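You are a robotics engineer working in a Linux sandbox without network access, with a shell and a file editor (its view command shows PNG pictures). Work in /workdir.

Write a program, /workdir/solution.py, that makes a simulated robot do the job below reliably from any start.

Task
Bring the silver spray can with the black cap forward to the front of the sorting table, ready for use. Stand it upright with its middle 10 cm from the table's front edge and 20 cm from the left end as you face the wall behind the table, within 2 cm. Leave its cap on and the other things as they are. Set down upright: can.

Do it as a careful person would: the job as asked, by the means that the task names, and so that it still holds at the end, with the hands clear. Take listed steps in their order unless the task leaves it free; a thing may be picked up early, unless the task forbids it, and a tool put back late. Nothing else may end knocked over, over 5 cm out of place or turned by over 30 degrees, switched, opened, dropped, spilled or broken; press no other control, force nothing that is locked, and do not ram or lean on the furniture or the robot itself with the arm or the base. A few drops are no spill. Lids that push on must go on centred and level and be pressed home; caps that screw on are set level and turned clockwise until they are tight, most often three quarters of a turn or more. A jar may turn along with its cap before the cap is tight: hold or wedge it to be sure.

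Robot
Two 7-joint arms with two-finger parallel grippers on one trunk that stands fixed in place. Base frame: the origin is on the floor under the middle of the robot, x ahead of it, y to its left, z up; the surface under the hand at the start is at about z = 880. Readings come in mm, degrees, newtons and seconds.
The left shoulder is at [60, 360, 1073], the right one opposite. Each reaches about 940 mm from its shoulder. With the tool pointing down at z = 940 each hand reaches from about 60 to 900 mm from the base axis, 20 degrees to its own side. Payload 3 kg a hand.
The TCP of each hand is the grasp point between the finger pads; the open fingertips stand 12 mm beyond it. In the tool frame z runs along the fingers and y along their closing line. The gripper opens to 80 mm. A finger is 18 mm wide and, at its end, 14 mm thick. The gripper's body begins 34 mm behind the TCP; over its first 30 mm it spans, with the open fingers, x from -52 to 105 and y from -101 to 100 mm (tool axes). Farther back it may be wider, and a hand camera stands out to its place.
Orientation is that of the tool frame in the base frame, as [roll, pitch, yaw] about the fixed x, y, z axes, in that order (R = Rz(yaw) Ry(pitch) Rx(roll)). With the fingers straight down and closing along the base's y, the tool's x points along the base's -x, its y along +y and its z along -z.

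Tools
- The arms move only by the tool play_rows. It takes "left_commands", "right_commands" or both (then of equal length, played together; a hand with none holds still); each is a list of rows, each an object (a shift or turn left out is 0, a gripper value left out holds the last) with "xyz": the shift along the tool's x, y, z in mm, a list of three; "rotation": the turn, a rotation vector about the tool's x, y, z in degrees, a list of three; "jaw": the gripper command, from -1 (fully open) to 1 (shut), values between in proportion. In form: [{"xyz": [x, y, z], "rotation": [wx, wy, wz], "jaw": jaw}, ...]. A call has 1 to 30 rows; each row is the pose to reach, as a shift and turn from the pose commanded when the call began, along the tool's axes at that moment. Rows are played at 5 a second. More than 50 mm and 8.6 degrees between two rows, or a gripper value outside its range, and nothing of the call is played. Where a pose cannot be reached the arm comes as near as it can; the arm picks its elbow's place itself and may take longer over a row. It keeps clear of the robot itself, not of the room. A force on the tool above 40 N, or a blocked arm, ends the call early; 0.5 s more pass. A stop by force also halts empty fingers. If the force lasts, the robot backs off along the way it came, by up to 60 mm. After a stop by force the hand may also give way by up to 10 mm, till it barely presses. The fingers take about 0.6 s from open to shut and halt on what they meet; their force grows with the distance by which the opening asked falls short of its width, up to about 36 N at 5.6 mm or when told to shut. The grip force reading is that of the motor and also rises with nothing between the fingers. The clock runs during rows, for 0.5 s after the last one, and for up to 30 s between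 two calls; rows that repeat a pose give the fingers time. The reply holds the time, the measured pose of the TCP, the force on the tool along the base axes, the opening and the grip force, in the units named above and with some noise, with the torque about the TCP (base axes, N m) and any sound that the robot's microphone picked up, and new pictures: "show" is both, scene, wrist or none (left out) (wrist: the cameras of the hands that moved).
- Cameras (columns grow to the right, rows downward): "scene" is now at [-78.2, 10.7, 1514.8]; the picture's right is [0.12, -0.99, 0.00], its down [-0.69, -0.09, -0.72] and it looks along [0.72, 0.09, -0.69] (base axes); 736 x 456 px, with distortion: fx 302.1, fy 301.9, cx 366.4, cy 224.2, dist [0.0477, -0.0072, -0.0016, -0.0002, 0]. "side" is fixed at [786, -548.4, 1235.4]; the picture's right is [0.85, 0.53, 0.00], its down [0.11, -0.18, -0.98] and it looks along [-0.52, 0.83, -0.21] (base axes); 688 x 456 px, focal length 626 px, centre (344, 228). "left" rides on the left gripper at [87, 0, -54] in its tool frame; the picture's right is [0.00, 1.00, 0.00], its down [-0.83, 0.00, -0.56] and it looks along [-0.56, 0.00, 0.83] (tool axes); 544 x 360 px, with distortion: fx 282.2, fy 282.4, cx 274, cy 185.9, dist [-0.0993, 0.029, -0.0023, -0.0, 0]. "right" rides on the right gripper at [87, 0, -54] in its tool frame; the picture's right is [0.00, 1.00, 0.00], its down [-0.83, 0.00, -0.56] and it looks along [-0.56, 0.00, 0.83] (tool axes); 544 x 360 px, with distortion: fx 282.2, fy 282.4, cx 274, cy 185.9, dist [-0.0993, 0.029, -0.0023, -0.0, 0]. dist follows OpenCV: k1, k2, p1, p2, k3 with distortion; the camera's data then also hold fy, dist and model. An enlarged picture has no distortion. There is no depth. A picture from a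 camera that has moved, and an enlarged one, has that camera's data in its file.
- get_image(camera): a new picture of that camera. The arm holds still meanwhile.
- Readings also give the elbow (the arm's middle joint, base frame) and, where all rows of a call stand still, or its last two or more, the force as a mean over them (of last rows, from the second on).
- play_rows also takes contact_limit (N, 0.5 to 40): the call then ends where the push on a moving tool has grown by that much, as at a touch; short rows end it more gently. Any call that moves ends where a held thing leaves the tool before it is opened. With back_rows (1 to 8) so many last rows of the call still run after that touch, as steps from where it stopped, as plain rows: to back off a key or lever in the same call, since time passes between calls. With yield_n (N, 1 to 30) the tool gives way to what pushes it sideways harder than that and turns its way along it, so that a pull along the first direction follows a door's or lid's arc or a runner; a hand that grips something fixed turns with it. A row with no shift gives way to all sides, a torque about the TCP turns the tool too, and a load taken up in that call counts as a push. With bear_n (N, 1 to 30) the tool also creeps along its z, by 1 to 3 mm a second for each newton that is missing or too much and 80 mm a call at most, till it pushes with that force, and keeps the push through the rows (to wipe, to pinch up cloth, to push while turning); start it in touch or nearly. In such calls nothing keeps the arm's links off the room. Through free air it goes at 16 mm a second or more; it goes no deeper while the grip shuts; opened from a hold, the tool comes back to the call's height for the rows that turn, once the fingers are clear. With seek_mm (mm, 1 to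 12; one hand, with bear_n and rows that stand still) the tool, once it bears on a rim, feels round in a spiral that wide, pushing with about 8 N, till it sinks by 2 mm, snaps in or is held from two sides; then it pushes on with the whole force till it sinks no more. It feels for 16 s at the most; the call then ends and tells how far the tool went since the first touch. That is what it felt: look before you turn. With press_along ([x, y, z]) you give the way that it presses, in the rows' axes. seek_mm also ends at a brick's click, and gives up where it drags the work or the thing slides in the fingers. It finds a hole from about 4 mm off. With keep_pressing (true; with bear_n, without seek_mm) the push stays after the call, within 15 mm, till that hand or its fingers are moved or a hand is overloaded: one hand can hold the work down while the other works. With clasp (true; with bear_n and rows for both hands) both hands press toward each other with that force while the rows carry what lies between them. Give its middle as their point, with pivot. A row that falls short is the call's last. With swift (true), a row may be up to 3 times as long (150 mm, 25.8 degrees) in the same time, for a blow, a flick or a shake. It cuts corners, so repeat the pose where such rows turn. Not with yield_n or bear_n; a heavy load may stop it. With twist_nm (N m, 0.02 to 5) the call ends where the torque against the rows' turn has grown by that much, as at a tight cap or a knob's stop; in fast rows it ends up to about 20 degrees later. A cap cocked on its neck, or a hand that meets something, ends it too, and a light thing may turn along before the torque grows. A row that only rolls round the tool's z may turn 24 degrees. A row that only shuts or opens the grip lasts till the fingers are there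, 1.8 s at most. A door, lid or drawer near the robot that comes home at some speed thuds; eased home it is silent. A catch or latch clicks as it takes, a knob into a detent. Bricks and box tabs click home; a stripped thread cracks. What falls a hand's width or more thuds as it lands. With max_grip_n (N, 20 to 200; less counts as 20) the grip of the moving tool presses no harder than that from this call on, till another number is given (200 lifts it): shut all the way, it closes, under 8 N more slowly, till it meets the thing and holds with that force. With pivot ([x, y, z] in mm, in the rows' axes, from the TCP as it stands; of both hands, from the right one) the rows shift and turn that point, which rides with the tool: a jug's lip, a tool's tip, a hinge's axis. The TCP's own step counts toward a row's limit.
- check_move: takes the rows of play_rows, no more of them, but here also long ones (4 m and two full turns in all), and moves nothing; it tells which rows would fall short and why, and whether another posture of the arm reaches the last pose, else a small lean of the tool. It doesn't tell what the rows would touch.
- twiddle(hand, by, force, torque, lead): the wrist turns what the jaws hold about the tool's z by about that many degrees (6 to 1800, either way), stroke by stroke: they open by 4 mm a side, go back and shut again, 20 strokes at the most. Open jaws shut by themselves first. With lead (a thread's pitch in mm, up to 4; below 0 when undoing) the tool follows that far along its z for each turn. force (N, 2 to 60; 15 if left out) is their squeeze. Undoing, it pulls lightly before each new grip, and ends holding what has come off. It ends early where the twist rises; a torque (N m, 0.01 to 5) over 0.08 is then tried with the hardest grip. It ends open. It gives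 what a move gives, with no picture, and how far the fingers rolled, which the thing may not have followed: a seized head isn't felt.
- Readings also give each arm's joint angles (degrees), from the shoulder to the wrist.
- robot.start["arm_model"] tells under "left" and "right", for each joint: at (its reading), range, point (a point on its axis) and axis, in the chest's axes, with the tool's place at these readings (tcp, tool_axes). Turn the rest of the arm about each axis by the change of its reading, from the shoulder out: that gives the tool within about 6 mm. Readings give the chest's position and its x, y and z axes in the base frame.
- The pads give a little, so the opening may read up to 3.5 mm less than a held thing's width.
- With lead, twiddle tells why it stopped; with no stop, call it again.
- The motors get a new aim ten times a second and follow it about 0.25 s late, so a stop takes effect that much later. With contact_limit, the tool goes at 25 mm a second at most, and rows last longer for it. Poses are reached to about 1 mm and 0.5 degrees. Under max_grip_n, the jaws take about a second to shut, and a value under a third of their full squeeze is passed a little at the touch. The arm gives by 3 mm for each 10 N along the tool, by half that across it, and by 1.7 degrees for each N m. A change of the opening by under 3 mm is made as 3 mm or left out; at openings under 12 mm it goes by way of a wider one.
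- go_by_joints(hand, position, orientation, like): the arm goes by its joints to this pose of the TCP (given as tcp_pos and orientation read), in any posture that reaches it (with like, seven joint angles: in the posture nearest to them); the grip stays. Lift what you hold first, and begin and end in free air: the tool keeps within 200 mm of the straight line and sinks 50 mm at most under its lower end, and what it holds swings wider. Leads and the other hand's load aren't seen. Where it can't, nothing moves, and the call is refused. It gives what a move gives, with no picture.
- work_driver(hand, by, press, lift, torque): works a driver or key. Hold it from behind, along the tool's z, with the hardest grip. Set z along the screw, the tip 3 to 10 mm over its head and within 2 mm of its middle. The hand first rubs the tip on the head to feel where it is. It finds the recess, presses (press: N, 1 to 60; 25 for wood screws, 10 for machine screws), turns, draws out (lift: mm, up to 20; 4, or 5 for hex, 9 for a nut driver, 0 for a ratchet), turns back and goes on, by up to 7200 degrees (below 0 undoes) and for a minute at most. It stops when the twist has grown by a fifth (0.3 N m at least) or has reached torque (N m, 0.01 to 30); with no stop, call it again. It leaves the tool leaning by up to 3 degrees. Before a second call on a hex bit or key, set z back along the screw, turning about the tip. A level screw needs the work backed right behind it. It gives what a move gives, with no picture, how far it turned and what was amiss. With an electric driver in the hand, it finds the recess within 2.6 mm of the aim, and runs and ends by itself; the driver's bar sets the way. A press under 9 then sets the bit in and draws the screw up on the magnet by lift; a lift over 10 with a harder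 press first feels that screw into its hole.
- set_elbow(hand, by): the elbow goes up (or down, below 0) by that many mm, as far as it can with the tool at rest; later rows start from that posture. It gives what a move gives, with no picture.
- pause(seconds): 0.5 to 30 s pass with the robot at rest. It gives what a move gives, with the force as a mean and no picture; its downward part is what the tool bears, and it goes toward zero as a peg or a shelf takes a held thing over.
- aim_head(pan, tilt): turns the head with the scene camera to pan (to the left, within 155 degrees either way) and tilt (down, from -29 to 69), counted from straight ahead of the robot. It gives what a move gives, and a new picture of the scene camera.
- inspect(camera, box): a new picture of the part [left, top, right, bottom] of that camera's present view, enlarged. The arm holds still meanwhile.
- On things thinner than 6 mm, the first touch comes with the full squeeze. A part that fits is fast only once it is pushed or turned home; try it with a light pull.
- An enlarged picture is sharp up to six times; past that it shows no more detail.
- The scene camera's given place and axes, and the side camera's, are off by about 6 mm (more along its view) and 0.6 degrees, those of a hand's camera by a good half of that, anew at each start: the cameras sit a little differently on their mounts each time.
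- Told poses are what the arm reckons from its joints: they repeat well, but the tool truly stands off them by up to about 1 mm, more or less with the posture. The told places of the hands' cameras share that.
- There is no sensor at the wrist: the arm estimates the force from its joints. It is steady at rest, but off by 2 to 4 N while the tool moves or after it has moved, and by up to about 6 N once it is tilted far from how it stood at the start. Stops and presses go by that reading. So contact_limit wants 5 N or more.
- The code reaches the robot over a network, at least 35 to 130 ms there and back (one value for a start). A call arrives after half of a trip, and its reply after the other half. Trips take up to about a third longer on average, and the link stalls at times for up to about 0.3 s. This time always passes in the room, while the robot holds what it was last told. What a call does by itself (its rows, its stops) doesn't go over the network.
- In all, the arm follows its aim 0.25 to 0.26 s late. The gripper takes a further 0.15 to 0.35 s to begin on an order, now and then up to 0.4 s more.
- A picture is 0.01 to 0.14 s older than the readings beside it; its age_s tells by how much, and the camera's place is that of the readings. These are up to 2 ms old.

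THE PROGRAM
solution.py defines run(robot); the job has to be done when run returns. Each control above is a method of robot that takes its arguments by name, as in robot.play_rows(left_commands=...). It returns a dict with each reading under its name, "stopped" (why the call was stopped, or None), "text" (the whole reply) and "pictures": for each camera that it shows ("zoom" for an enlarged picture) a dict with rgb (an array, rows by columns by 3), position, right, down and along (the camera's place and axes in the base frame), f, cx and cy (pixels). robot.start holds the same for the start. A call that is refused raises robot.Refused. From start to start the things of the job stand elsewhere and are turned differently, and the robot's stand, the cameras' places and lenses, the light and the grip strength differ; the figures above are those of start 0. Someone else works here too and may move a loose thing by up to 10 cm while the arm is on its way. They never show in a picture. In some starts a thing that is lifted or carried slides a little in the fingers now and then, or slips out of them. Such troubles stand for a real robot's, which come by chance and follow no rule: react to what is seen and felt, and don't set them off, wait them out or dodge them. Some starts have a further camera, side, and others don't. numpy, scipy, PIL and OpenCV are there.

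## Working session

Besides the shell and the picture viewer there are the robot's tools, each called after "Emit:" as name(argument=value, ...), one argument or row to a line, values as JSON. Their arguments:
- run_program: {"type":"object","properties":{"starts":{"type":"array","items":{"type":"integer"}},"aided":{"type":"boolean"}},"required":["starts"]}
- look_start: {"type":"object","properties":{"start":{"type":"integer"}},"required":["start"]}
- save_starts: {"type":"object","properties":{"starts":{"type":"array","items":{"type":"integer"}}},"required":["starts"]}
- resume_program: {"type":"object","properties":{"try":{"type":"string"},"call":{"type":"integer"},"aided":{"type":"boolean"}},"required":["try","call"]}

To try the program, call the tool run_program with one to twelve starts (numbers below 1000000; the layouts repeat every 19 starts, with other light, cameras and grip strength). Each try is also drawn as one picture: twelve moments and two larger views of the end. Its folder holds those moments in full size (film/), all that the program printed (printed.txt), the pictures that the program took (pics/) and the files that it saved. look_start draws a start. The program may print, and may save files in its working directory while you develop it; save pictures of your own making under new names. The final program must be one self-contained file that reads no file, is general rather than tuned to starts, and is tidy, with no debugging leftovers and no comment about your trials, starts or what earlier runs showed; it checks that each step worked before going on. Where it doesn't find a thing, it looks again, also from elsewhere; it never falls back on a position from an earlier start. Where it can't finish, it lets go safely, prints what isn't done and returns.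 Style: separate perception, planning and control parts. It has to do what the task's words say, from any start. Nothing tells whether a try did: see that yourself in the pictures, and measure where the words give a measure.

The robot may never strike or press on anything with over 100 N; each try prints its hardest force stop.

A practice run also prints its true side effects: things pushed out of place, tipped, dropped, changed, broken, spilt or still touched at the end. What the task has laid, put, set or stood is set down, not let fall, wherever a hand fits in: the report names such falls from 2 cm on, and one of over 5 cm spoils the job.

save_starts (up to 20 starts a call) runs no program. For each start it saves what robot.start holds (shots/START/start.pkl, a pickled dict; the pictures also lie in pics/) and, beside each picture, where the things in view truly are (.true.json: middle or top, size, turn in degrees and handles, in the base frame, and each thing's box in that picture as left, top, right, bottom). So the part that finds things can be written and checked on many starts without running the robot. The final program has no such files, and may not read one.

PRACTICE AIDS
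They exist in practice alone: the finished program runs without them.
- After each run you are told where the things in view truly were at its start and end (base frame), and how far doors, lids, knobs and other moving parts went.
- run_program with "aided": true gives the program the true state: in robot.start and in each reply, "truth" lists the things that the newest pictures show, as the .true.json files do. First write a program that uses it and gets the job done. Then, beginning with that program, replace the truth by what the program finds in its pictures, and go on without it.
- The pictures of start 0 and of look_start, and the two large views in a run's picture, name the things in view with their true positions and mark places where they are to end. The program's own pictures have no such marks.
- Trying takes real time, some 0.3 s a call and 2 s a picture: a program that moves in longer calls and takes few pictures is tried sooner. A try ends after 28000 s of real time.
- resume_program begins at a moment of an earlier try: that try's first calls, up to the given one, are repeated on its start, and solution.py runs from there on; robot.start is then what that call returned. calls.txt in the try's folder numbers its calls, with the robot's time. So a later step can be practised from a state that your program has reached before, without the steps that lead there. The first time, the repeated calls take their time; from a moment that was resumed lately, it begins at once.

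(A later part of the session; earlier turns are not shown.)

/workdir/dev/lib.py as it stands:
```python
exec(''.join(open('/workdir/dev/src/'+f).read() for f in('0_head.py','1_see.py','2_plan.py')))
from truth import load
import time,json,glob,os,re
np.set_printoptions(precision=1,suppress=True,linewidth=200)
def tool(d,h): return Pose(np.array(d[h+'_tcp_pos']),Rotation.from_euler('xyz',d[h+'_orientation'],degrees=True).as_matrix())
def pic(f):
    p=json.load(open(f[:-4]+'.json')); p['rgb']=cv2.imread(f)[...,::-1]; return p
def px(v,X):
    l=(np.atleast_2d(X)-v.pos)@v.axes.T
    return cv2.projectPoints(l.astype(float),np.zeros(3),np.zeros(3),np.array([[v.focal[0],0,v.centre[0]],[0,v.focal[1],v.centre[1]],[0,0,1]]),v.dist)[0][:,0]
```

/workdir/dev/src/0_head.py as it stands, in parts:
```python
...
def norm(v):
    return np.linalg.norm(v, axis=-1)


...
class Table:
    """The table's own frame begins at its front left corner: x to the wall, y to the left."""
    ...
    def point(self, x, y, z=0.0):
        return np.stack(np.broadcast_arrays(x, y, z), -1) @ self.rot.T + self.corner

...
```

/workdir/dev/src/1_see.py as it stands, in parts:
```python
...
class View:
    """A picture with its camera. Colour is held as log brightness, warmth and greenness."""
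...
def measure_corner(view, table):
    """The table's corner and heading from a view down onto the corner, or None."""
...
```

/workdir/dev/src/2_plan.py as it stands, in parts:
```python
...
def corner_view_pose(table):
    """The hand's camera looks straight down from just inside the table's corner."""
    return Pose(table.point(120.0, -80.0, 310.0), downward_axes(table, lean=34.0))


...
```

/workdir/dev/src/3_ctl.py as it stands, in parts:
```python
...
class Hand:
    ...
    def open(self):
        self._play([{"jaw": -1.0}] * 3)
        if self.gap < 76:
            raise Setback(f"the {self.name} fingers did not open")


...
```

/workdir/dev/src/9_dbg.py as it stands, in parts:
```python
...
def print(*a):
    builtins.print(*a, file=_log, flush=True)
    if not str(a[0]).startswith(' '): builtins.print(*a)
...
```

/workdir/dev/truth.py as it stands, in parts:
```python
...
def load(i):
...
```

```bash
cd /workdir/runs; ls; cut -c1-220 007_start6/log.txt | head -30; echo; cut -c1-220 007_start2/log.txt; 
```

```text
002_start2
003_start0
005_start2
006_start2
007_start0
007_start14
007_start2
007_start6
  rough_table [324.8 200.5 880. ] -1.00 deg depth inf bins inf -inf
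      1.3 r R [ 572.5 -286.4 1170.4] [  5.  -8.   3. 113.   0.  75.   8.] [-0.1, 0.0, 0.0] 80.0 None   
      3.6 r J [ 420.7 -469.2 1280. ] [ -4. -31.  -9. 118.  -5.  93. -11.] [-0.7, -0.4, -0.5] 80.0 None  off 0 
      5.3 l J [ 473.1  164.3 1183.5] [ 39.  -9. -17. 110.   9.  95.  21.] [-1.0, 2.4, 1.9] 80.0 None  off 3 
      6.9 l J [ 443.4  118.4 1189.8] [ 60.   1. -36.  99.  15. 111.  25.] [-0.3, 3.1, 1.7] 80.0 None  off 13 
  measure_corner [337.5 197.8 880. ] 0.50 deg depth inf bins inf -inf
Setback: the left arm has no clear way.
  rough_table [324.8 200.5 880. ] -1.00 deg depth inf bins inf -inf
  measure_corner [337.6 197.8 880. ] 0.49 deg depth inf bins inf -inf
Setback: the left arm has no clear way.
  rough_table [324.8 200.5 880. ] -1.00 deg depth inf bins inf -inf
  measure_corner [337.7 197.9 880. ] 0.46 deg depth inf bins inf -inf
Setback: the left arm has no clear way.
  rough_table [324.8 200.4 880. ] -1.00 deg depth inf bins inf -inf
  measure_corner [337.6 197.8 880. ] 0.51 deg depth inf bins inf -inf
Setback: the left arm has no clear way.
  rough_table [324.8 200.4 880. ] -1.00 deg depth inf bins inf -inf
  measure_corner [337.9 197.9 880. ] 0.44 deg depth inf bins inf -inf
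Setback: the left arm has no clear way.
  rough_table [324.8 200.5 880. ] -1.00 deg depth inf bins inf -inf
  measure_corner [337.5 197.8 880. ] 0.50 deg depth inf bins inf -inf
Setback: the left arm has no clear way.
  rough_table [324.8 200.5 880. ] -1.00 deg depth inf bins inf -inf
  measure_corner [337.5 197.8 880. ] 0.49 deg depth inf bins inf -inf
Setback: the left arm has no clear way.
  rough_table [324.8 200.5 880. ] -1.00 deg depth inf bins inf -inf
  measure_corner [337.8 197.9 880. ] 0.45 deg depth inf bins inf -inf
Setback: the left arm has no clear way.
  rough_table [324.8 200.5 880. ] -1.00 deg depth inf bins inf -inf
  measure_corner [337.7 197.9 880. ] 0.47 deg depth inf bins inf -inf

  rough_table [240.1 195.  880. ] -1.00 deg depth inf bins inf -inf
      1.0 r R [ 539.7 -358.1 1170. ] [  1. -15.  -0. 120.  -0.  75.   0.] [0.5, 1.4, 0.1] 80.0 None   
      2.4 r J [ 419.8 -470.5 1280.7] [ -5. -31.  -9. 118.  -4.  93. -11.] [-0.4, 2.2, 1.9] 80.0 None  off 1 
      4.0 l J [ 358.4  112.3 1190.2] [ 17. -13.  12. 114.  18. 109.  28.] [0.3, 2.1, 0.4] 80.0 None  off 0 
  measure_corner [237.8 197.1 880. ] 0.61 deg depth inf bins inf -inf
      5.9 l J [ 530.6  -19.3 1269.8] [33. 11.  7. 75. -1. 94. 40.] [-0.4, 1.0, -1.7] 80.0 None  off 3 
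  measure_surroundings [237.8 197.1 880. ] 0.61 deg depth 640 bins 277 -435
  find_standing_can [ 801.9 -162.   960.9] tilt 0.0 s 0.72 err [ 2.9 -3.  -1.1] truetilt 0
  plan_grip ('left', 51, -49, array([ -2.,  21.,  37.,  99., 143.,  27.,  21.]))
  plan_grip ('right', 52, -44, array([ 28.,  26.,  19.,  94., -98.,  93., -62.]))
      10.3 l J [ 529.9 -142.4 1274.5] [22. 14. 16. 83. 47. 72. 34.] [-1.2, 2.4, -1.2] 80.0 clr 171  off 1 
      12.2 l J [ 630.6 -135.3 1286.4] [11. 17. 25. 91. 96. 50. 27.] [1.0, 1.3, -1.7] 80.0 clr 167  off 2 
      14.1 l J [ 702.6  -45.4 1172.7] [ -1.  20.  36.  99. 143.  27.  22.] [2.8, 0.6, -1.7] 80.0 clr 126  off 1 
  fit_standing_can [ 798.9 -158.1  963. ] tilt 0.0 s 0.75 err [-0.1  0.9  1. ] truetilt 0
      16.9 l R [ 699.1  -42.3 1000.8] [  1.  34.  31. 106. 148.  44.   6.] [2.0, -0.9, -1.1] 80.0 clr 64   
  fit_standing_can [ 800.1 -160.4  961.7] tilt 0.0 s 0.74 err [ 1.1 -1.4 -0.3] truetilt 0
      18.4 l R [726.2 -74.1 998.7] [  5.  40.  30.  95. 148.  39.   6.] [2.4, 1.3, -0.9] 80.0 clr 61   
  fit_standing_can [ 800.5 -160.3  962. ] tilt 0.0 s 0.72 err [ 1.5 -1.3 -0. ] truetilt 0
      20.0 l R [ 749.9 -101.6 1000.7] [  9.  46.  29.  85. 147.  34.   7.] [2.9, -0.7, -2.1] 80.0 clr 62   
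  fit_standing_can [ 798.9 -158.8  963. ] tilt 0.0 s 0.70 err [-0.1  0.2  1. ] truetilt 0
      21.3 l R [ 767.7 -122.  1000.4] [ 13.  50.  28.  76. 146.  30.   8.] [1.9, -0.2, -1.6] 80.0 clr 62   
  fit_standing_can [ 798.8 -159.5  963. ] tilt 0.0 s 0.68 err [-0.2 -0.5  1. ] truetilt 0
      22.7 l R [ 784.2 -141.5 1000.1] [ 16.  56.  27.  66. 143.  27.  11.] [2.3, 0.4, -1.0] 80.0 clr 46   
  fit_standing_can [ 798.9 -159.2  963.3] tilt 0.0 s 0.68 err [-0.1 -0.2  1.3] truetilt 0
      23.9 l R [ 797.  -157.4 1000.6] [ 19.  61.  27.  57. 139.  23.  15.] [2.1, 1.3, -2.2] 80.0 clr 30   
  fit_standing_can [ 798.9 -159.2  963.3] tilt 0.0 s 0.73 err [-0.1 -0.2  1.3] truetilt 0
      25.6 l R [ 797.2 -157.3 1000.9] [ 19.  61.  27.  57. 139.  23.  15.] [1.7, 0.8, -1.9] 63.2 clr 30   
  fit_held_can ('[ 798.  -158.6  963.5] tilt 0.5 s 0.73 err [-1.   0.4  0.5] truetilt 0', array([-119.9,    0. ,    0.7]), 63.2)
      28.7 l R [ 796.3 -156.5 1029. ] [ 19.  58.  27.  58. 139.  22.  16.] [2.6, -0.6, -4.8] 62.9 clr 31   
  fit_held_can ('[ 797.  -158.5  979.8] tilt 2.9 s 0.26 err [-0.  -0.5 14.8] truetilt 2', array([-131.6,    0.6,    4.6]), 62.9)
Setback: the can is not seen in the fingers.
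      30.4 l R [ 796.5 -156.7 1027.5] [ 19.  58.  27.  58. 138.  22.  16.] [2.4, -1.5, -2.8] 62.9 clr 30 stopped in row 4 (left hand): the force on the tool changed by as much as was asked; the commanded pose now lies on
      31.8 l R [ 796.6 -156.8 1027.5] [ 19.  58.  27.  57. 138.  22.  16.] [2.5, -1.3, -2.1] 62.9 clr 30 stopped in row 4 (left hand): the force on the tool changed by as much as was asked; the commanded pose now lies on
      33.1 l R [ 796.6 -156.8 1027.5] [ 19.  58.  27.  57. 138.  22.  16.] [2.5, -1.9, -1.7] 62.9 clr 30 stopped in row 4 (left hand): the force on the tool changed by as much as was asked; the commanded pose now lies on
      34.5 l R [ 796.6 -156.8 1027.6] [ 19.  58.  27.  57. 138.  22.  16.] [1.9, -1.3, -2.0] 79.7 clr 30   
      36.7 l R [ 737.9  -87.7 1026.5] [  6.  40.  30.  90. 147.  36.   8.] [3.3, -2.0, -0.8] 79.7 clr 89   
      38.4 l R [ 738.   -87.6 1173.4] [  6.  31.  34.  84. 141.  22.  20.] [1.7, 0.4, -2.5] 79.7 clr 91   
  find_standing_can [ 799.3 -158.9  964.1] tilt 0.0 s 0.74 err [-0.7  1.1  2.1] truetilt 0
  plan_grip ('left', 58, -49, array([ -0.,  19.,  35., 100., 143.,  28.,  23.]))
  plan_grip ('right', 55, -44, array([ 29.,  25.,  17.,  94., -97.,  93., -62.]))
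      42.3 l J [ 700.2  -42.2 1176.5] [ -1.  19.  35. 100. 143.  28.  23.] [2.0, -0.4, -2.5] 79.7 clr 129  off 0 
  fit_standing_can [ 799.4 -158.9  963.5] tilt 0.0 s 0.74 err [-0.6  1.1  1.5] truetilt 0
      45.2 l R [ 698.7  -43.4 1001.1] [  2.  34.  30. 106. 148.  44.   7.] [2.4, 0.6, -2.1] 79.7 clr 64   
  fit_standing_can [ 800.5 -161.   961.9] tilt 0.0 s 0.73 err [ 0.5 -1.  -0.1] truetilt 0
      46.7 l R [727.7 -75.  999.3] [  6.  40.  29.  95. 148.  39.   6.] [3.0, -0.1, -2.2] 79.7 clr 61   
  fit_standing_can [ 799.3 -160.8  961.9] tilt 0.0 s 0.69 err [-0.7 -0.8 -0.1] truetilt 0
      48.1 l R [ 747.6 -101.5  999.2] [ 10.  45.  28.  86. 148.  35.   7.] [1.6, 0.8, -0.8] 79.7 clr 61   
  fit_standing_can [ 798.8 -159.9  963.4] tilt 0.0 s 0.67 err [-1.2  0.1  1.4] truetilt 0
      49.5 l R [ 768.3 -123.  1001.5] [ 13.  50.  27.  76. 146.  31.   8.] [1.7, 0.4, -2.6] 79.7 clr 62   
  fit_standing_can [ 799.7 -160.5  963.1] tilt 0.0 s 0.68 err [-0.3 -0.5  1.1] truetilt 0
      50.8 l R [ 784.9 -143.4 1000.1] [ 16.  56.  27.  66. 143.  27.  11.] [1.1, 1.0, -2.7] 79.7 clr 44   
  fit_standing_can [ 799.6 -160.4  963.5] tilt 0.0 s 0.70 err [-0.4 -0.4  1.5] truetilt 0
      52.0 l R [ 797.3 -158.  1000.8] [ 20.  61.  26.  56. 140.  23.  15.] [2.4, 0.9, -2.5] 79.7 clr 30   
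  fit_standing_can [ 799.3 -160.8  963.3] tilt 0.0 s 0.70 err [-0.7 -0.8  1.3] truetilt 0
      53.7 l R [ 797.4 -158.  1001. ] [ 20.  61.  26.  56. 140.  23.  15.] [2.3, 1.2, -2.2] 62.6 clr 30   
  fit_held_can ('[ 798.2 -159.3  963.7] tilt 1.1 s 0.71 err [-1.8  0.7  0.7] truetilt 0', array([-119.8,    0.2,   -0.2]), 62.6)
      56.1 l R [ 796.5 -156.6 1028.7] [ 19.  58.  26.  58. 140.  23.  15.] [1.6, 0.8, -5.6] 62.6 clr 31   
  fit_held_can ('[ 797.6 -158.5  991.3] tilt 0.3 s 0.74 err [-1.4  0.5  1.3] truetilt 1', array([-119.9,    0.5,    0.1]), 62.6)
      58.6 l R [ 720.4 -128.9 1029.2] [  8.  43.  32.  87. 130.  37.  20.] [2.8, -0.1, -4.7] 62.6 clr 67   
  fit_held_can ('[ 720.9 -131.   991.9] tilt 0.3 s 0.71 err [-1.1  1.   0.9] truetilt 1', array([-119.9,    0.5,   -0.1]), 62.6)
      60.9 l R [ 644.3 -104.  1029.2] [  1.  34.  35. 105. 120.  48.  26.] [2.5, 0.2, -3.9] 62.6 clr 89   
  fit_held_can ('[ 645.  -106.6  991.5] tilt 0.7 s 0.71 err [-1.   1.4  0.5] truetilt 1', array([-120.3,    0.2,    1.1]), 62.6)
      63.2 l R [ 568.1  -78.  1029.3] [ -5.  25.  36. 119. 111.  59.  30.] [2.3, 1.3, -4.8] 62.6 clr 91   
  fit_held_can ('[567.8 -80.5 991.6] tilt 0.2 s 0.72 err [-0.2  0.5  0.6] truetilt 0', array([-120.3,    0.6,    1.3]), 62.6)
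      65.5 l R [ 493.4  -51.1 1029.3] [ -9.  17.  37. 129. 102.  70.  33.] [1.9, 1.5, -4.7] 62.6 clr 91   
  fit_held_can ('[492.5 -53.8 991.9] tilt 0.2 s 0.71 err [-0.5  0.2  0.9] truetilt 1', array([-119.9,    0.4,    1.7]), 62.6)
      67.7 l R [ 417.4  -25.6 1029.4] [-11.  10.  37. 138.  94.  81.  33.] [1.1, 2.6, -5.1] 62.6 clr 91   
  fit_held_can ('[416.1 -28.3 991.9] tilt 0.1 s 0.68 err [0.1 0.7 0.9] truetilt 1', array([-120.1,    0.3,    1.8]), 62.6)
      70.0 l R [ 342.     0.2 1029.8] [-12.   4.  36. 144.  85.  91.  32.] [3.8, 0.8, 3.0] 63.9 clr 92   
  fit_held_can ('[329.4 -15.2 979.9] tilt 12.3 s 0.33 err [-18.6 -11.2  13.9] truetilt 7', array([-130.7,    3.9,   36.4]), 63.9)
Setback: the can is not seen in the fingers.
      71.4 l R [ 342.2    0.4 1029.7] [-12.   5.  36. 144.  85.  91.  32.] [2.2, 1.7, -1.7] 63.9 clr 91 stopped in row 3 (left hand): the force on the tool changed by as much as was asked; the commanded pose now lies on 
      72.6 l R [ 342.5    0.2 1029.7] [-12.   5.  36. 144.  85.  91.  32.] [1.9, 2.3, -1.0] 63.9 clr 91 stopped in row 3 (left hand): the force on the tool changed by as much as was asked; the commanded pose now lies on 
      73.7 l R [ 342.3    0.  1029.7] [-12.   5.  36. 144.  85.  91.  32.] [2.5, 2.7, -0.8] 63.9 clr 92 stopped in row 3 (left hand): the force on the tool changed by as much as was asked; the commanded pose now lies on 
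      75.0 l R [ 342.4   -0.1 1029.7] [-12.   5.  36. 144.  85.  91.  32.] [2.4, 1.9, -1.5] 80.0 clr 92   
      77.2 l R [ 385.9   78.8 1029.1] [-18.   7.  29. 141.  73.  97.  32.] [0.6, 2.5, -0.2] 80.0 clr 90   
      79.0 l R [ 386.5   78.9 1173.6] [-18. -12.  26. 138.  81. 110.  50.] [2.7, 4.5, -2.3] 80.0 clr 199   
  find_standing_can [361.   -1.6 958.6] tilt 0.0 s 0.77 err [-0.  -2.6 -3.4] truetilt 0
  plan_grip ('left', 66, -119, array([-49.,  -5.,  50., 130.,  75., 115.,  49.]))
  plan_grip ('right', 55, 91, array([-29., -42.,  24., 163.,  97., 108.,  56.]))
      84.9 l J [ 436.1  132.2 1171.1] [-45.  -5.  46. 130.  74. 115.  49.] [2.0, 1.4, -0.5] 80.0 clr 215  off 4 
  fit_standing_can [361.   -1.  961.4] tilt 0.0 s 0.68 err [-0.  -2.  -0.6] truetilt 0
      87.8 l R [436.1 131.7 998.7] [-40.  22.  45. 133.  60.  92.  34.] [1.3, 2.0, -0.6] 80.0 clr 61   
  fit_standing_can [360.4  -1.5 961.7] tilt 0.0 s 0.66 err [-0.6 -2.5 -0.3] truetilt 0
      89.4 l R [415.6  97.4 998.9] [-38.  19.  47. 136.  65.  90.  33.] [1.1, 2.2, -0.5] 80.0 clr 61   
  fit_standing_can [359.9  -2.6 960.9] tilt 0.0 s 0.64 err [-1.1 -3.6 -1.1] truetilt 0
      90.8 l R [397.6  64.8 998.3] [-35.  18.  50. 138.  69.  87.  32.] [2.2, 2.1, -0.5] 80.0 clr 61   
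  fit_standing_can [361.7  -0.2 963. ] tilt 0.0 s 0.63 err [ 0.7 -1.2  1. ] truetilt 0
      92.1 l R [ 385.6   41.4 1001. ] [-34.  17.  52. 139.  72.  85.  32.] [1.0, 2.1, -1.5] 80.0 clr 63   
  fit_standing_can [360.7  -0.2 962.5] tilt 0.0 s 0.60 err [-0.3 -1.2  0.5] truetilt 0
      93.4 l R [ 372.5   20.3 1000.1] [-32.  17.  53. 140.  75.  83.  32.] [1.4, 3.2, -1.4] 80.0 clr 62   
  fit_standing_can [360.6  -0.3 962.7] tilt 0.0 s 0.63 err [-0.4 -1.3  0.7] truetilt 0
      94.5 l R [361.7   2.1 999.4] [-30.  17.  54. 141.  78.  81.  31.] [2.4, 4.0, -0.9] 80.0 clr 61   
  fit_standing_can [360.8   0.1 963. ] tilt 0.0 s 0.69 err [-0.2 -0.9  1. ] truetilt 0
      96.7 l R [361.9   2.2 999.6] [-30.  16.  54. 141.  78.  81.  31.] [2.2, 3.5, -1.2] 62.9 clr 62   
  fit_held_can ('[360.9   0.8 963.1] tilt 0.4 s 0.70 err [-0.1 -0.2  0.1] truetilt 0', array([-119. ,   -0.4,    1.4]), 62.9)
      99.2 l R [ 362.     2.9 1027.7] [-32.  10.  56. 141.  81.  86.  34.] [2.5, 0.9, -3.9] 62.9 clr 90   
  fit_held_can ('[360.7   1.2 991.1] tilt 0.3 s 0.71 err [-0.3  0.2  0.1] truetilt 0', array([-119.1,   -0.1,    2.1]), 62.9)
      100.4 l R [ 341.9    0.  1027.1] [-32.   7.  57. 144.  84.  88.  33.] [2.5, 3.0, -3.3] 62.9 clr 89   
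  fit_held_can ('[340.3  -1.6 990.4] tilt 0.3 s 0.71 err [-0.7  0.4  0.4] truetilt 0', array([-119.2,   -0. ,    1.7]), 62.9)
      102.2 l R [ 341.3   -0.5 1010.6] [-33.  11.  58. 144.  82.  84.  30.] [1.7, 2.8, -2.8] 62.9 clr 73   
  fit_held_can ('[340.2  -2.4 974.1] tilt 0.3 s 0.69 err [ 0.2 -0.4  1.1] truetilt 0', array([-119. ,   -0.3,    2.2]), 62.9)
      103.5 l R [ 341.4   -0.1 1005.4] [-32.  12.  58. 144.  81.  83.  30.] [2.3, 3.6, -3.3] 62.9 clr 68   
      105.0 l R [341.3   0.3 999.5] [-32.  14.  58. 144.  80.  82.  30.] [1.6, 1.6, -3.6] 62.9 clr 62 stopped in row 5 (left hand): the force on the tool changed by as much as was asked; the commanded pose now lies on th
      106.3 l R [341.2   0.2 999.6] [-32.  14.  58. 144.  81.  82.  30.] [1.5, 1.3, -1.4] 79.7 clr 62   
      108.5 l R [385.   79.1 999.5] [-38.  15.  50. 141.  69.  89.  31.] [1.1, 1.0, -0.9] 79.7 clr 61   
      110.5 l R [ 385.6   78.4 1175.7] [-41. -17.  47. 138.  84. 116.  50.] [1.3, 3.8, -0.4] 79.7 clr 185   
  find_standing_can [339.6  -4.8 955.9] tilt 0.0 s 0.67 err [-1.4 -3.8 -6.1] truetilt 0
      112.6 l J [ 408.7  232.2 1178.9] [-26. -24.  22. 128.  41. 105.  18.] [-0.1, 1.7, -1.8] 79.7 clr 175  off 1 
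      114.4 l J [ 419.7  470.  1280.1] [-11. -31.  -4. 118.  -2.  93. -14.] [0.4, 1.2, -0.9] 79.7 clr 191  off 0 
Done: the can stands 3 mm from its place, with its cap on.
 mounts [(array([ 2.4, -2.1,  0.8]), np.float32(0.95)), (array([ 1.8, -0. , -3.4]), np.float32(0.84))]
END [340.   -1.8 880. ] (array([341.,  -1., 962.]), 0)
```

```bash
cd /workdir/runs; cut -c1-220 007_start14/log.txt; ls 007_start14 007_start14/pics
```

```text
  rough_table [235.3 187.5 880. ] 1.00 deg depth inf bins inf -inf
      1.3 r R [ 671.7 -186.3 1169.7] [12. 14.  4. 86. -1. 80. 17.] [0.1, -0.5, 0.1] 80.1 None   
      4.2 r J [ 420.5 -469.6 1280.2] [  1. -32. -12. 118.  -6.  93. -11.] [-0.9, 0.2, 0.3] 80.1 None  off 0 
      5.2 l R [ 431.9  285.4 1170.8] [  5. -33.   5. 136.   3.  77.   8.] [-0.3, -1.1, 1.4] 80.1 None   
      7.0 l J [ 356.3  109.3 1190.3] [  7. -14.  21. 114.  20. 109.  28.] [0.7, -0.9, 1.3] 80.1 None  off 1 
  measure_corner [234.2 196.4 880. ] 0.34 deg depth inf bins inf -inf
      9.0 l J [ 525.2  -22.2 1270.7] [15. 11. 29. 76. -5. 94. 43.] [-0.3, -1.2, 0.3] 80.1 None  off 0 
  measure_surroundings [234.2 196.4 880. ] 0.34 deg depth 632 bins 277 -433
  find_standing_can [461.7 119.  957.6] tilt 0.0 s 0.75 err [-1.3  2.  -4.4] truetilt 0
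  plan_grip ('left', 66, 60, array([ 19.,  35.,  68., 101., -83., 149., -44.]))
  plan_grip ('right', 69, 0, array([ 62.,  -5.,  21., 133., -93.,  83., -52.]))
      15.4 l J [ 445.    12.1 1139.6] [ 18.  23.  47.  89. -44. 121.  -1.] [0.8, 0.5, -1.0] 80.1 clr 128  off 1 
      17.2 l J [ 385.7  -14.2 1169.7] [ 21.  32.  64. 101. -81. 147. -44.] [-0.2, 0.8, -2.4] 80.1 clr 58  off 4 
  fit_standing_can [464.6 121.5 963. ] tilt 0.0 s 0.71 err [1.6 4.5 1. ] truetilt 0
      20.0 l R [ 389.2  -10.9 1000.7] [ 26.  48.  56. 103. -77. 142. -24.] [-1.3, 1.0, -1.8] 80.1 clr 62   
  fit_standing_can [464.7 120.4 965. ] tilt 0.0 s 0.72 err [1.7 3.4 3. ] truetilt 0
      21.6 l R [ 408.5   21.6 1002.6] [ 20.  45.  57. 109. -78. 140. -24.] [-1.7, -0.1, -2.0] 80.1 clr 64   
  fit_standing_can [464.8 119.7 964.1] tilt 0.0 s 0.74 err [1.8 2.7 2.1] truetilt 0
      23.2 l R [ 426.    51.9 1001.7] [ 15.  42.  57. 114. -79. 136. -25.] [-1.6, 0.3, -0.9] 80.1 clr 64   
  fit_standing_can [464.4 119.5 963.5] tilt 0.0 s 0.75 err [1.4 2.5 1.5] truetilt 0
      24.6 l R [ 441.3   78.4 1001.1] [ 10.  40.  58. 118. -80. 134. -25.] [-1.7, 1.3, -1.0] 80.1 clr 63   
  fit_standing_can [464.3 118.7 962.8] tilt 0.0 s 0.73 err [1.3 1.7 0.8] truetilt 0
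      26.0 l R [ 452.    98.5 1000. ] [  7.  38.  58. 120. -81. 131. -26.] [-0.9, 1.2, -1.7] 80.1 clr 62   
  fit_standing_can [464.  118.4 962.7] tilt 0.0 s 0.72 err [1.  1.4 0.7] truetilt 0
      27.2 l R [ 463.   115.7 1000.5] [  4.  37.  59. 123. -83. 130. -26.] [-0.2, 1.3, -1.6] 80.1 clr 63   
  fit_standing_can [463.8 116.8 964.1] tilt 0.0 s 0.72 err [ 0.8 -0.2  2.1] truetilt 0
      29.2 l R [ 462.6  115.7 1000.6] [  4.  37.  59. 123. -83. 130. -26.] [-0.7, 1.4, -1.7] 63.3 clr 63   
  fit_held_can ('[464.6 117.6 964. ] tilt 0.7 s 0.74 err [1.6 0.6 1. ] truetilt 0', array([-119.1,    0.8,    3.7]), 63.3)
      31.7 l R [ 464.1  117.4 1028.5] [  1.  32.  62. 123. -82. 128. -30.] [-0.7, 2.2, -3.8] 63.3 clr 91   
  fit_held_can ('[465.5 119.  991.6] tilt 0.2 s 0.74 err [1.5 1.  1.6] truetilt 1', array([-119.3,    0.6,    3.3]), 63.3)
      35.2 l R [ 397.9   56.5 1029.6] [ -0.  25.  74. 137. -89. 119. -31.] [0.3, 2.4, -2.2] 62.7 clr 92   
  fit_held_can ('[405.5  61.7 964.3] tilt 0.4 s 0.78 err [ 0.5 -0.3  1.3] truetilt 1', array([-147.7,    0.1,   10.5]), 62.7)
      38.6 l R [ 342.8   10.  1050.6] [-14.  18.  95. 146. -94. 108. -35.] [-1.3, 1.6, -0.9] 0.0 clr 113 stopped in row 9 (left hand): the held thing left the tool; the commanded pose is now the measured one  
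Setback: the left hand was stopped: stopped in row 9 (left hand): the held thing left the tool; the commanded pose is now the measured one.
      40.4 l R [ 343.1   10.1 1050.4] [-14.  18.  95. 146. -94. 108. -35.] [-0.9, 1.2, -1.3] 80.1 clr 114   
      42.7 l R [ 256.2  -13.9 1051.6] [  8.  16.  86. 142. -82. 114. -32.] [1.3, 1.8, -0.6] 80.1 clr 54   
      44.3 l R [ 257.   -14.5 1177.1] [-19.  29. 121. 139. -90. 128. -49.] [1.1, 1.5, -2.0] 80.1 clr 54   
  find_standing_can [373.7  30.7 962.9] tilt 0.0 s 0.73 err [4.7 3.7 0.9] truetilt 0
  plan_grip ('left', 57, 15, array([ -3.,  42., 114., 140., -94., 144., -47.]))
  plan_grip ('right', 58, 90, array([ 22., -36., -12., 160.,  90.,  77.,  55.]))
      50.1 l J [ 225.9  -10.1 1175.4] [ -5.  39. 115. 140. -92. 142. -46.] [-0.2, 0.9, -0.6] 80.1 clr 28  off 3 
  fit_standing_can [374.6  30.9 962. ] tilt 0.0 s 0.75 err [5.6 3.9 0. ] truetilt 0
      53.0 l R [227.2  -8.7 999. ] [ 20.  41.  80. 141. -88. 135. -22.] [-0.5, 2.5, -1.8] 80.1 clr 29   
  fit_standing_can [372.5  28.8 964.9] tilt 0.0 s 0.72 err [3.5 1.8 2.9] truetilt 0
      54.6 l R [ 263.3   -0.9 1002.7] [ 12.  39.  82. 144. -93. 131. -25.] [-1.2, 1.0, -1.7] 80.1 clr 66   
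  fit_standing_can [372.7  28.7 964. ] tilt 0.0 s 0.76 err [3.7 1.7 2. ] truetilt 0
      56.2 l R [ 297.3    7.9 1001.7] [  6.  38.  83. 146. -97. 128. -27.] [-0.1, 1.0, -2.2] 80.1 clr 64   
  fit_standing_can [372.2  28.4 963.3] tilt 0.0 s 0.75 err [3.2 1.4 1.3] truetilt 0
      57.6 l R [ 326.6   16.1 1001. ] [   1.   36.   83.  147. -102.  125.  -29.] [-1.1, 1.1, -2.0] 80.1 clr 63   
  fit_standing_can [371.6  28.  963. ] tilt 0.0 s 0.76 err [2.6 1.  1. ] truetilt 0
      59.0 l R [ 349.4   21.5 1000.1] [  -3.   35.   83.  148. -104.  122.  -31.] [-0.1, 0.4, -2.0] 80.1 clr 62   
  fit_standing_can [370.9  27.6 962.5] tilt 0.0 s 0.73 err [1.9 0.6 0.5] truetilt 0
      60.2 l R [ 368.    27.6 1000. ] [  -7.   35.   83.  148. -108.  120.  -32.] [-1.6, 0.5, -1.1] 80.1 clr 62   
  fit_standing_can [369.7  27.1 964.1] tilt 0.0 s 0.72 err [0.7 0.1 2.1] truetilt 0
      62.5 l R [ 367.8   27.3 1000.1] [  -7.   35.   83.  148. -108.  120.  -32.] [-1.4, 0.6, -1.5] 63.3 clr 62   
  fit_held_can ('[371.5  28.  963.9] tilt 1.3 s 0.74 err [2.5 1.  0.9] truetilt 0', array([-118.7,    0.2,    5.6]), 63.3)
      65.0 l R [ 370.1   27.9 1027.7] [ -16.   33.   92.  149. -106.  117.  -35.] [-1.2, 1.3, -5.0] 63.3 clr 92   
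  fit_held_can ('[373.1  27.9 991.9] tilt 0.3 s 0.75 err [ 2.1 -0.1  1.9] truetilt 1', array([-118.2,    0.6,    5.7]), 63.3)
      67.1 l R [ 332.8   -2.8 1028.3] [  -3.   34.   88.  145. -101.  122.  -34.] [0.3, 1.8, -3.7] 63.3 clr 92   
  fit_held_can ('[336.1  -2.5 992.3] tilt 0.2 s 0.74 err [3.1 0.5 1.3] truetilt 1', array([-118.4,    0.7,    6. ]), 63.3)
      68.9 l R [ 331.7   -3.8 1010.2] [   1.   35.   83.  144. -102.  123.  -32.] [-0.2, 1.5, -3.3] 63.3 clr 74   
  fit_held_can ('[334.8  -3.1 973.8] tilt 0.2 s 0.74 err [2.8 0.9 0.8] truetilt 1', array([-118.8,    0.3,    5.8]), 63.3)
      70.1 l R [ 331.9   -3.8 1006.4] [   2.   36.   82.  144. -102.  123.  -31.] [-0.2, 1.8, -3.4] 63.3 clr 70   
      71.8 l R [ 331.7   -3.9 1000.6] [   3.   36.   81.  144. -102.  123.  -30.] [-0.3, 1.0, -1.3] 63.3 clr 64 stopped in row 5 (left hand): the force on the tool changed by as much as was asked; the commanded pose now 
      73.2 l R [ 332.6   -3.5 1000.5] [   3.   36.   81.  144. -102.  123.  -30.] [-0.2, 1.0, -0.8] 80.1 clr 64   
      75.4 l R [ 245.3  -26.8 1002.7] [ 19.  40.  79. 139. -91. 132. -25.] [-1.1, 1.9, -0.9] 80.1 clr 43   
      77.5 l R [ 246.2  -27.6 1177.1] [ -7.  36. 114. 137. -94. 136. -49.] [-0.8, 1.2, -2.8] 80.1 clr 42   
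  find_standing_can [335.9  -2.  960.9] tilt 0.0 s 0.70 err [ 4.9  3.  -1.1] truetilt 0
      80.2 l J [ 439.3  194.4 1184.7] [-57.  50. 126. 126. -68. 125.  -9.] [0.4, -0.2, -1.2] 80.1 clr 208  off 1 
      82.4 l J [ 419.4  470.2 1280.1] [-106.   65.  138.  113.  -43.  116.   31.] [0.0, -0.8, 1.2] 80.1 clr 60  off 1 
Done: the can stands 1 mm from its place, with its cap on.
 mounts [(array([-3.3,  1.5, -0.2]), np.float32(0.99)), (array([-1. ,  0.8,  0.5]), np.float32(0.97))]
END [335.3  -3.  880. ] (array([331.,  -5., 962.]), 0)
007_start14:
calls.txt
film
film.png
log.txt
pics
printed.txt
solution.py

007_start14/pics:
000_left.json
000_left.png
000_right.json
000_right.png
000_scene.json
000_scene.png
000_side.json
000_side.png
001_scene.json
001_scene.png
007_left.json
007_left.png
009_left.json
009_left.png
010_left.json
010_left.png
014_left.json
014_left.png
016_left.json
016_left.png
019_left.json
019_left.png
021_left.json
021_left.png
023_left.json
023_left.png
025_left.json
025_left.png
028_left.json
028_left.png
030_left.json
030_left.png
032_left.json
032_left.png
035_left.json
035_left.png
041_left.json
041_left.png
044_left.json
044_left.png
046_left.json
046_left.png
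048_left.json
048_left.png
051_left.json
051_left.png
053_left.json
053_left.png
055_left.json
055_left.png
057_left.json
057_left.png
060_left.json
060_left.png
062_left.json
062_left.png
064_left.json
064_left.png
067_left.json
067_left.png
074_left.json
074_left.png
```

```bash
cd /workdir/runs; ls 007_start2/pics | grep png | tr '\n' ' '; echo; cut -c1-150 007_start2/calls.txt | sed -n 1,75p; cat 007_start14/printed.txt; cat /workdir/dev/mont.py
```

```text
000_left.png 000_right.png 000_scene.png 000_side.png 001_scene.png 005_left.png 008_left.png 009_left.png 014_left.png 016_left.png 019_left.png 021_left.png 023_left.png 025_left.png 028_left.png 030_left.png 032_left.png 041_left.png 044_left.png 046_left.png 048_left.png 051_left.png 053_left.png 055_left.png 057_left.png 060_left.png 062_left.png 064_left.png 067_left.png 069_left.png 071_left.png 074_left.png 076_left.png 085_left.png 088_left.png 090_left.png 092_left.png 095_left.png 097_left.png 099_left.png 101_left.png 104_left.png 106_left.png 108_left.png 111_left.png 118_left.png 
1 0.2 s get_image
2 1.0 s play_rows
3 2.4 s go_by_joints
4 4.0 s go_by_joints
5 4.0 s get_image
6 5.9 s go_by_joints
7 5.9 s get_image
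8 6.1 s get_image
9 10.3 s go_by_joints
10 12.2 s go_by_joints
11 14.1 s go_by_joints
12 14.1 s get_image
13 16.9 s play_rows
14 16.9 s get_image
15 18.4 s play_rows
16 18.5 s get_image
17 20.0 s play_rows
18 20.0 s get_image
19 21.3 s play_rows
20 21.4 s get_image
21 22.7 s play_rows
22 22.7 s get_image
23 23.9 s play_rows
24 23.9 s get_image
25 25.6 s play_rows
26 25.7 s get_image
27 28.7 s play_rows
28 28.7 s get_image
29 30.4 s play_rows
30 31.8 s play_rows
31 33.1 s play_rows
32 34.5 s play_rows
33 36.7 s play_rows
34 38.4 s play_rows
35 38.5 s get_image
36 42.3 s go_by_joints
37 42.4 s get_image
38 45.2 s play_rows
39 45.2 s get_image
40 46.7 s play_rows
41 46.8 s get_image
42 48.1 s play_rows
43 48.1 s get_image
44 49.5 s play_rows
45 49.5 s get_image
46 50.8 s play_rows
47 50.9 s get_image
48 52.0 s play_rows
49 52.0 s get_image
50 53.7 s play_rows
51 53.8 s get_image
52 56.1 s play_rows
53 56.1 s get_image
54 58.6 s play_rows
55 58.6 s get_image
56 60.9 s play_rows
57 60.9 s get_image
58 63.2 s play_rows
59 63.2 s get_image
60 65.5 s play_rows
61 65.5 s get_image
62 67.7 s play_rows
63 67.8 s get_image
64 70.0 s play_rows
65 70.0 s get_image
66 71.4 s play_rows
67 72.6 s play_rows
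68 73.7 s play_rows
69 75.0 s play_rows
70 77.2 s play_rows
71 79.0 s play_rows
72 79.0 s get_image
73 84.9 s go_by_joints
74 84.9 s get_image
75 87.8 s play_rows
Setback: the left hand was stopped: stopped in row 9 (left hand): the held thing left the tool; the commanded pose is now the measured one.
Done: the can stands 1 mm from its place, with its cap on.
END [335.3  -3.  880. ] (array([331.,  -5., 962.]), 0)
import sys,cv2,numpy as np
out,cols,w=sys.argv[1],int(sys.argv[2]),int(sys.argv[3]); ims=[]
for f in sys.argv[4:]:
    im=cv2.imread(f); s=min(w/im.shape[1],w*.662/im.shape[0]); im=cv2.resize(im,None,fx=s,fy=s,interpolation=cv2.INTER_AREA)
    c=np.zeros((int(w*.662)+1,w+1,3),np.uint8); c[:im.shape[0],:im.shape[1]]=im
    cv2.putText(c,'/'.join(f.split('/')[-3::2])[:-4],(3,14),0,.45,(0,255,255),1); ims.append(c)
while len(ims)%cols: ims.append(ims[0]*0)
cv2.imwrite(out,np.vstack([np.hstack(ims[i:i+cols]) for i in range(0,len(ims),cols)]))
```

```bash
cd /workdir/runs; python3 ../dev/mont.py /workdir/pics/o.png 3 544 007_start2/pics/{030,032,074,076}_left.png 007_start14/pics/{032,035}_left.png
```

```text
(no output)
```

View /workdir/pics/o.png

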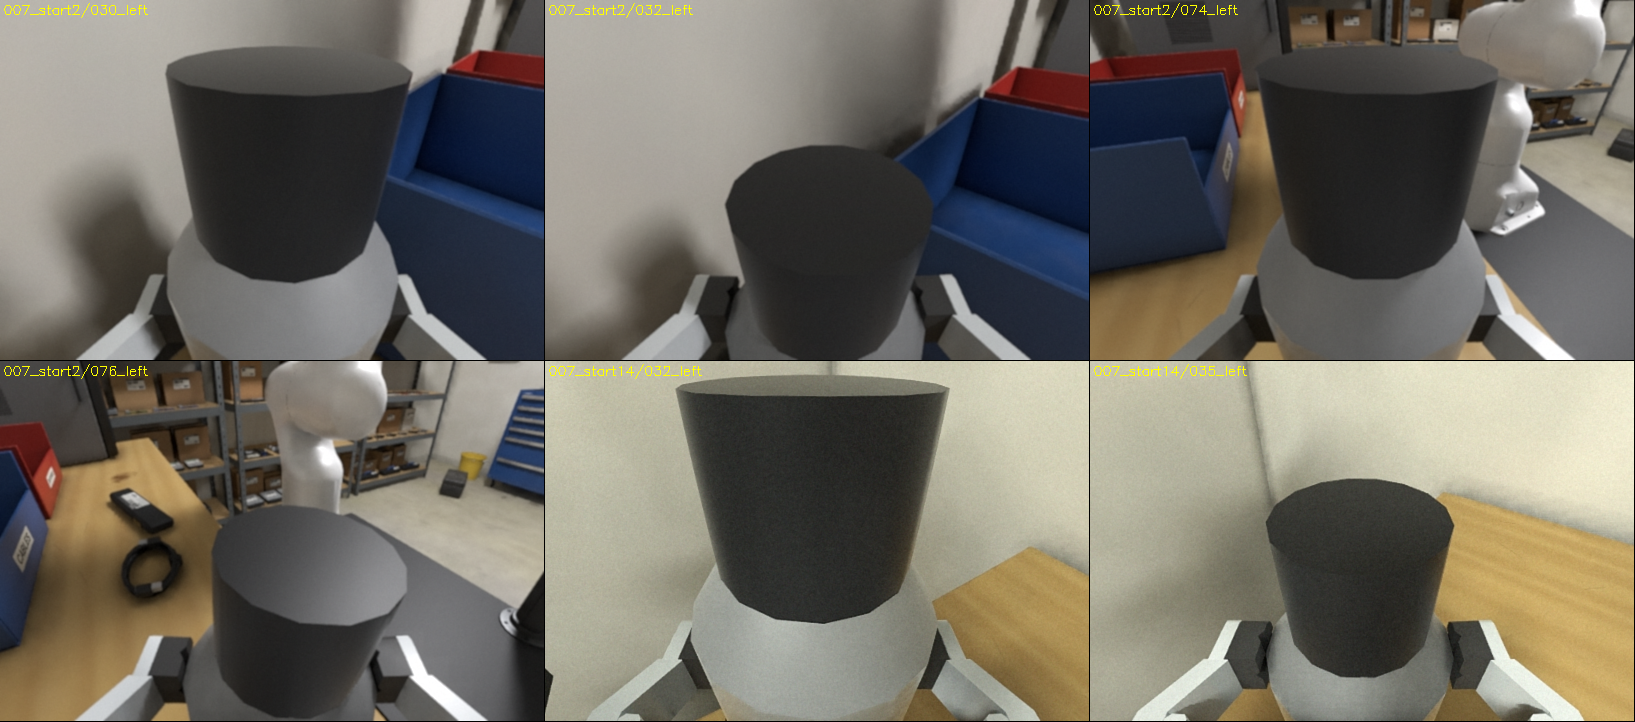

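```bash
cd /workdir/dev; cat truth.py; cat > t9.py <<'E'
from lib import *
for i in range(19):
    f=glob.glob(f'/workdir/shots/{i}/pics/*scene.true.json')[0]
    T=json.load(open(f))
    T=T if isinstance(T,list) else T.get('things',T)
    if i==0: print(T)
    d=load(i)
    can,goal=np.array(d['can'])[:2],np.array(d['goal'])[:2]
    out=[]
    for t in T:
        if 'can' in t['name'] and 'clean' in t['name']: continue
        c=np.array(t.get('centre',t.get('top')))[:2]
        s=np.clip((c-can)@(goal-can)/((goal-can)@(goal-can)),0,1)
        out.append('%s %s d=%.0f'%(t['name'][:14],(c-np.array(d['corner'])[:2]).round(),norm(can+s*(goal-can)-c)))
    print(i,can-np.array(d['corner'])[:2],out)
E
python3 t9.py
```

```text
import pickle,json,numpy as np
def load(i):
    d=pickle.load(open(f'/workdir/shots/{i}/start.pkl','rb')); T={}
    for c in d['pictures']:
        for t in json.load(open(f'/workdir/shots/{i}/pics/000_{c}.true.json'))['things']:
            if t['name']=='parts bin' and t['centre'][1]<-550: continue
            T[t['name']]=t
    b=T['parts bin']['centre']
    return d,dict(can=np.array(T['capped cleaner can']['centre'][:2]),bin=np.array(b[:2]),corner=np.array([b[0]-440,b[1]+580]),goal=np.array([b[0]-340,b[1]+380]),cable=np.array(T['tied video cable']['centre'][:2]),yaw=T['capped cleaner can']['yaw'])
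[{'name': 'capped cleaner can', 'centre': [520.0, 29.0, 962.0], 'size': [64.0, 64.0, 165.0], 'yaw': -82.0, 'tilt': 0, 'foot_top_z': [880.0, 1045.0], 'box': [374, 195, 400, 250]}, {'name': 'can cap', 'centre': [520.0, 29.0, 1063.0], 'size': [44.0, 44.0, 35.0], 'yaw': -82.0, 'tilt': 0, 'foot_top_z': [1045.0, 1080.0], 'box': [379, 181, 398, 203]}, {'name': 'tied video cable', 'centre': [470.0, -253.0, 889.0], 'size': [128.0, 86.0, 19.0], 'yaw': -100.0, 'tilt': 0, 'foot_top_z': [880.0, 899.0], 'box': [465, 250, 516, 277]}, {'name': 'parts bin', 'centre': [780.0, -380.0, 950.0], 'size': [290.0, 320.0, 140.0], 'yaw': -90.0, 'tilt': 0, 'foot_top_z': [880.0, 1020.0], 'box': [461, 136, 602, 234]}]Traceback (most recent call last):
  File "/workdir/dev/t9.py", line 8, in <module>
    can,goal=np.array(d['can'])[:2],np.array(d['goal'])[:2]
                      ~^^^^^^^
TypeError: tuple indices must be integers or slices, not str
```

```bash
cd /workdir/dev; cat > t9.py <<'E'
from lib import *
for i in range(19):
    T={}
    for f in glob.glob(f'/workdir/shots/{i}/pics/*.true.json'):
        for t in json.load(open(f))['things']: T[t['name']+str(t['centre'][1] if 'bin' in t['name'] else '')]=t
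    _,d=load(i)
    can,goal=np.array(d['can'])[:2],np.array(d['goal'])[:2]
    out=[]
    for t in T.values():
        if 'can' in t['name'] or 'bin' in t['name']: continue
        c=np.array(t.get('centre',t.get('top')))[:2]
        s=np.clip((c-can)@(goal-can)/((goal-can)@(goal-can)),0,1)
        out.append('%s %s %s yaw %s d=%.0f'%(t['name'][:14],(c-np.array(d['corner'])[:2]).round(),t['size'],t['yaw'],norm(can+s*(goal-can)-c)))
    print(i,can-np.array(d['corner'])[:2],out)
E
python3 t9.py
```

```text
0 [ 180. -171.] ['tied video cab [ 130. -453.] [128.0, 86.0, 19.0] yaw -100.0 d=255']
1 [ 361. -127.] ['tied video cab [ 162. -420.] [128.0, 86.0, 19.0] yaw -100.0 d=229', 'laptop battery [ 120. -700.] [205.0, 48.0, 20.0] yaw -75.0 d=500']
2 [ 559. -359.] ['sorting table [ 320. -700.] [600.0, 1360.0] yaw -180.0 d=400', 'tied video cab [ 130. -498.] [128.0, 86.0, 19.0] yaw -100.0 d=272', 'laptop battery [ 120. -700.] [205.0, 48.0, 20.0] yaw -75.0 d=466']
3 [ 161. -168.] ['sorting table [ 320. -700.] [600.0, 1360.0] yaw 180.0 d=546', 'tied video cab [ 130. -329.] [128.0, 86.0, 19.0] yaw -100.0 d=132']
4 [ 525. -126.] ['tied video cab [ 130. -460.] [128.0, 86.0, 19.0] yaw -100.0 d=262']
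5 [ 210. -127.] ['sorting table [ 320. -700.] [600.0, 1360.0] yaw 180.0 d=546', 'tied video cab [  68. -420.] [128.0, 86.0, 19.0] yaw -100.0 d=222']
6 [ 587. -221.] ['tied video cab [ 130. -330.] [128.0, 86.0, 19.0] yaw -100.0 d=129', 'laptop battery [ 120. -700.] [205.0, 48.0, 20.0] yaw -75.0 d=499']
7 [ 200. -112.] ['tied video cab [ 130. -390.] [128.0, 86.0, 19.0] yaw -100.0 d=192']
8 [ 194. -356.] ['tied video cab [ 130. -490.] [128.0, 86.0, 19.0] yaw -100.0 d=148', 'laptop battery [ 120. -700.] [205.0, 48.0, 20.0] yaw -75.0 d=352']
9 [ 447. -146.] ['sorting table [ 320. -700.] [600.0, 1360.0] yaw 180.0 d=528', 'tied video cab [  72. -420.] [128.0, 86.0, 19.0] yaw -100.0 d=222', 'laptop battery [ 120. -700.] [205.0, 48.0, 20.0] yaw -75.0 d=500']
10 [ 422. -193.] ['tied video cab [ 130. -343.] [128.0, 86.0, 19.0] yaw -100.0 d=144', 'laptop battery [ 120. -700.] [205.0, 48.0, 20.0] yaw -75.0 d=500']
11 [ 413. -308.] ['tied video cab [ 130. -357.] [128.0, 86.0, 19.0] yaw -100.0 d=139', 'laptop battery [ 120. -700.] [205.0, 48.0, 20.0] yaw -75.0 d=466']
12 [ 332. -154.] ['sorting table [ 320. -700.] [600.0, 1360.0] yaw 180.0 d=533', 'tied video cab [ 130. -320.] [128.0, 86.0, 19.0] yaw -100.0 d=124']
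13 [ 416. -365.] ['sorting table [ 320. -700.] [600.0, 1360.0] yaw -180.0 d=348', 'tied video cab [ 130. -504.] [128.0, 86.0, 19.0] yaw -100.0 d=256', 'laptop battery [ 120. -700.] [205.0, 48.0, 20.0] yaw -75.0 d=434']
14 [223. -83.] ['tied video cab [  75. -420.] [128.0, 86.0, 19.0] yaw -100.0 d=221']
15 [ 161. -183.] ['sorting table [ 320. -700.] [600.0, 1360.0] yaw 180.0 d=541', 'tied video cab [  60. -420.] [128.0, 86.0, 19.0] yaw -100.0 d=224', 'laptop battery [ 120. -700.] [205.0, 48.0, 20.0] yaw -75.0 d=500']
16 [ 586. -248.] ['sorting table [ 320. -700.] [600.0, 1360.0] yaw -180.0 d=476', 'tied video cab [ 130. -502.] [128.0, 86.0, 19.0] yaw -100.0 d=298', 'laptop battery [ 120. -700.] [205.0, 48.0, 20.0] yaw -75.0 d=496']
17 [ 251. -361.] ['tied video cab [  52. -420.] [128.0, 86.0, 19.0] yaw -100.0 d=186', 'laptop battery [ 120. -700.] [205.0, 48.0, 20.0] yaw -75.0 d=363']
18 [ 415. -362.] ['tied video cab [ 130. -331.] [128.0, 86.0, 19.0] yaw -100.0 d=103', 'laptop battery [ 120. -700.] [205.0, 48.0, 20.0] yaw -75.0 d=435']
```

```bash
cd /workdir/dev; cat > t10.py <<'E'
from lib import *
import sys
ims=[]
for f,i,m in (('007_start14/pics/007_left.png',14,(-3.3,1.5,-.2)),('007_start2/pics/005_left.png',2,(2.4,-2.1,.8))):
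    p=pic('/workdir/runs/'+f); _,d=load(i)
    T=Table(np.append(d['corner'],880.),0.)
    R=corner_view_pose(T).rot
    v=View(p,R@np.array(m))
    print(v.pos-T.corner, v.focal, v.centre, v.dist, measure_corner(v,T))
    im=cv2.resize(np.ascontiguousarray(p['rgb'][...,::-1]),None,fx=1.5,fy=1.5,interpolation=cv2.INTER_CUBIC)
    for X in list(T.point(np.arange(0,400,20.),0))+list(T.point(0,-np.arange(0,400,20.))):
        u=(px(v,X)[0]+.5)*1.5-.5
        if abs(u).max()<2000: cv2.circle(im,tuple((u*16).astype(int)),20,(0,0,255),-1,cv2.LINE_AA,4)
    ims.append(im)
cv2.imwrite('/workdir/pics/o.png',np.hstack(ims))
E
python3 t10.py
```

```text
[ 77.7 -89.7 401.6] [282.2 282.4] [274.  185.9] [-0.1  0.  -0.  -0.   0. ] Table(corner=array([234. , 196.3, 880. ]), heading=np.float64(0.006187201947903806), depth=inf, bins_front=inf, bins_left=-inf)
[ 73.5 -88.8 403.9] [282.2 282.4] [274.  185.9] [-0.1  0.  -0.  -0.   0. ] Table(corner=array([238. , 196.6, 880. ]), heading=np.float64(0.01072605997584765), depth=inf, bins_front=inf, bins_left=-inf)
```

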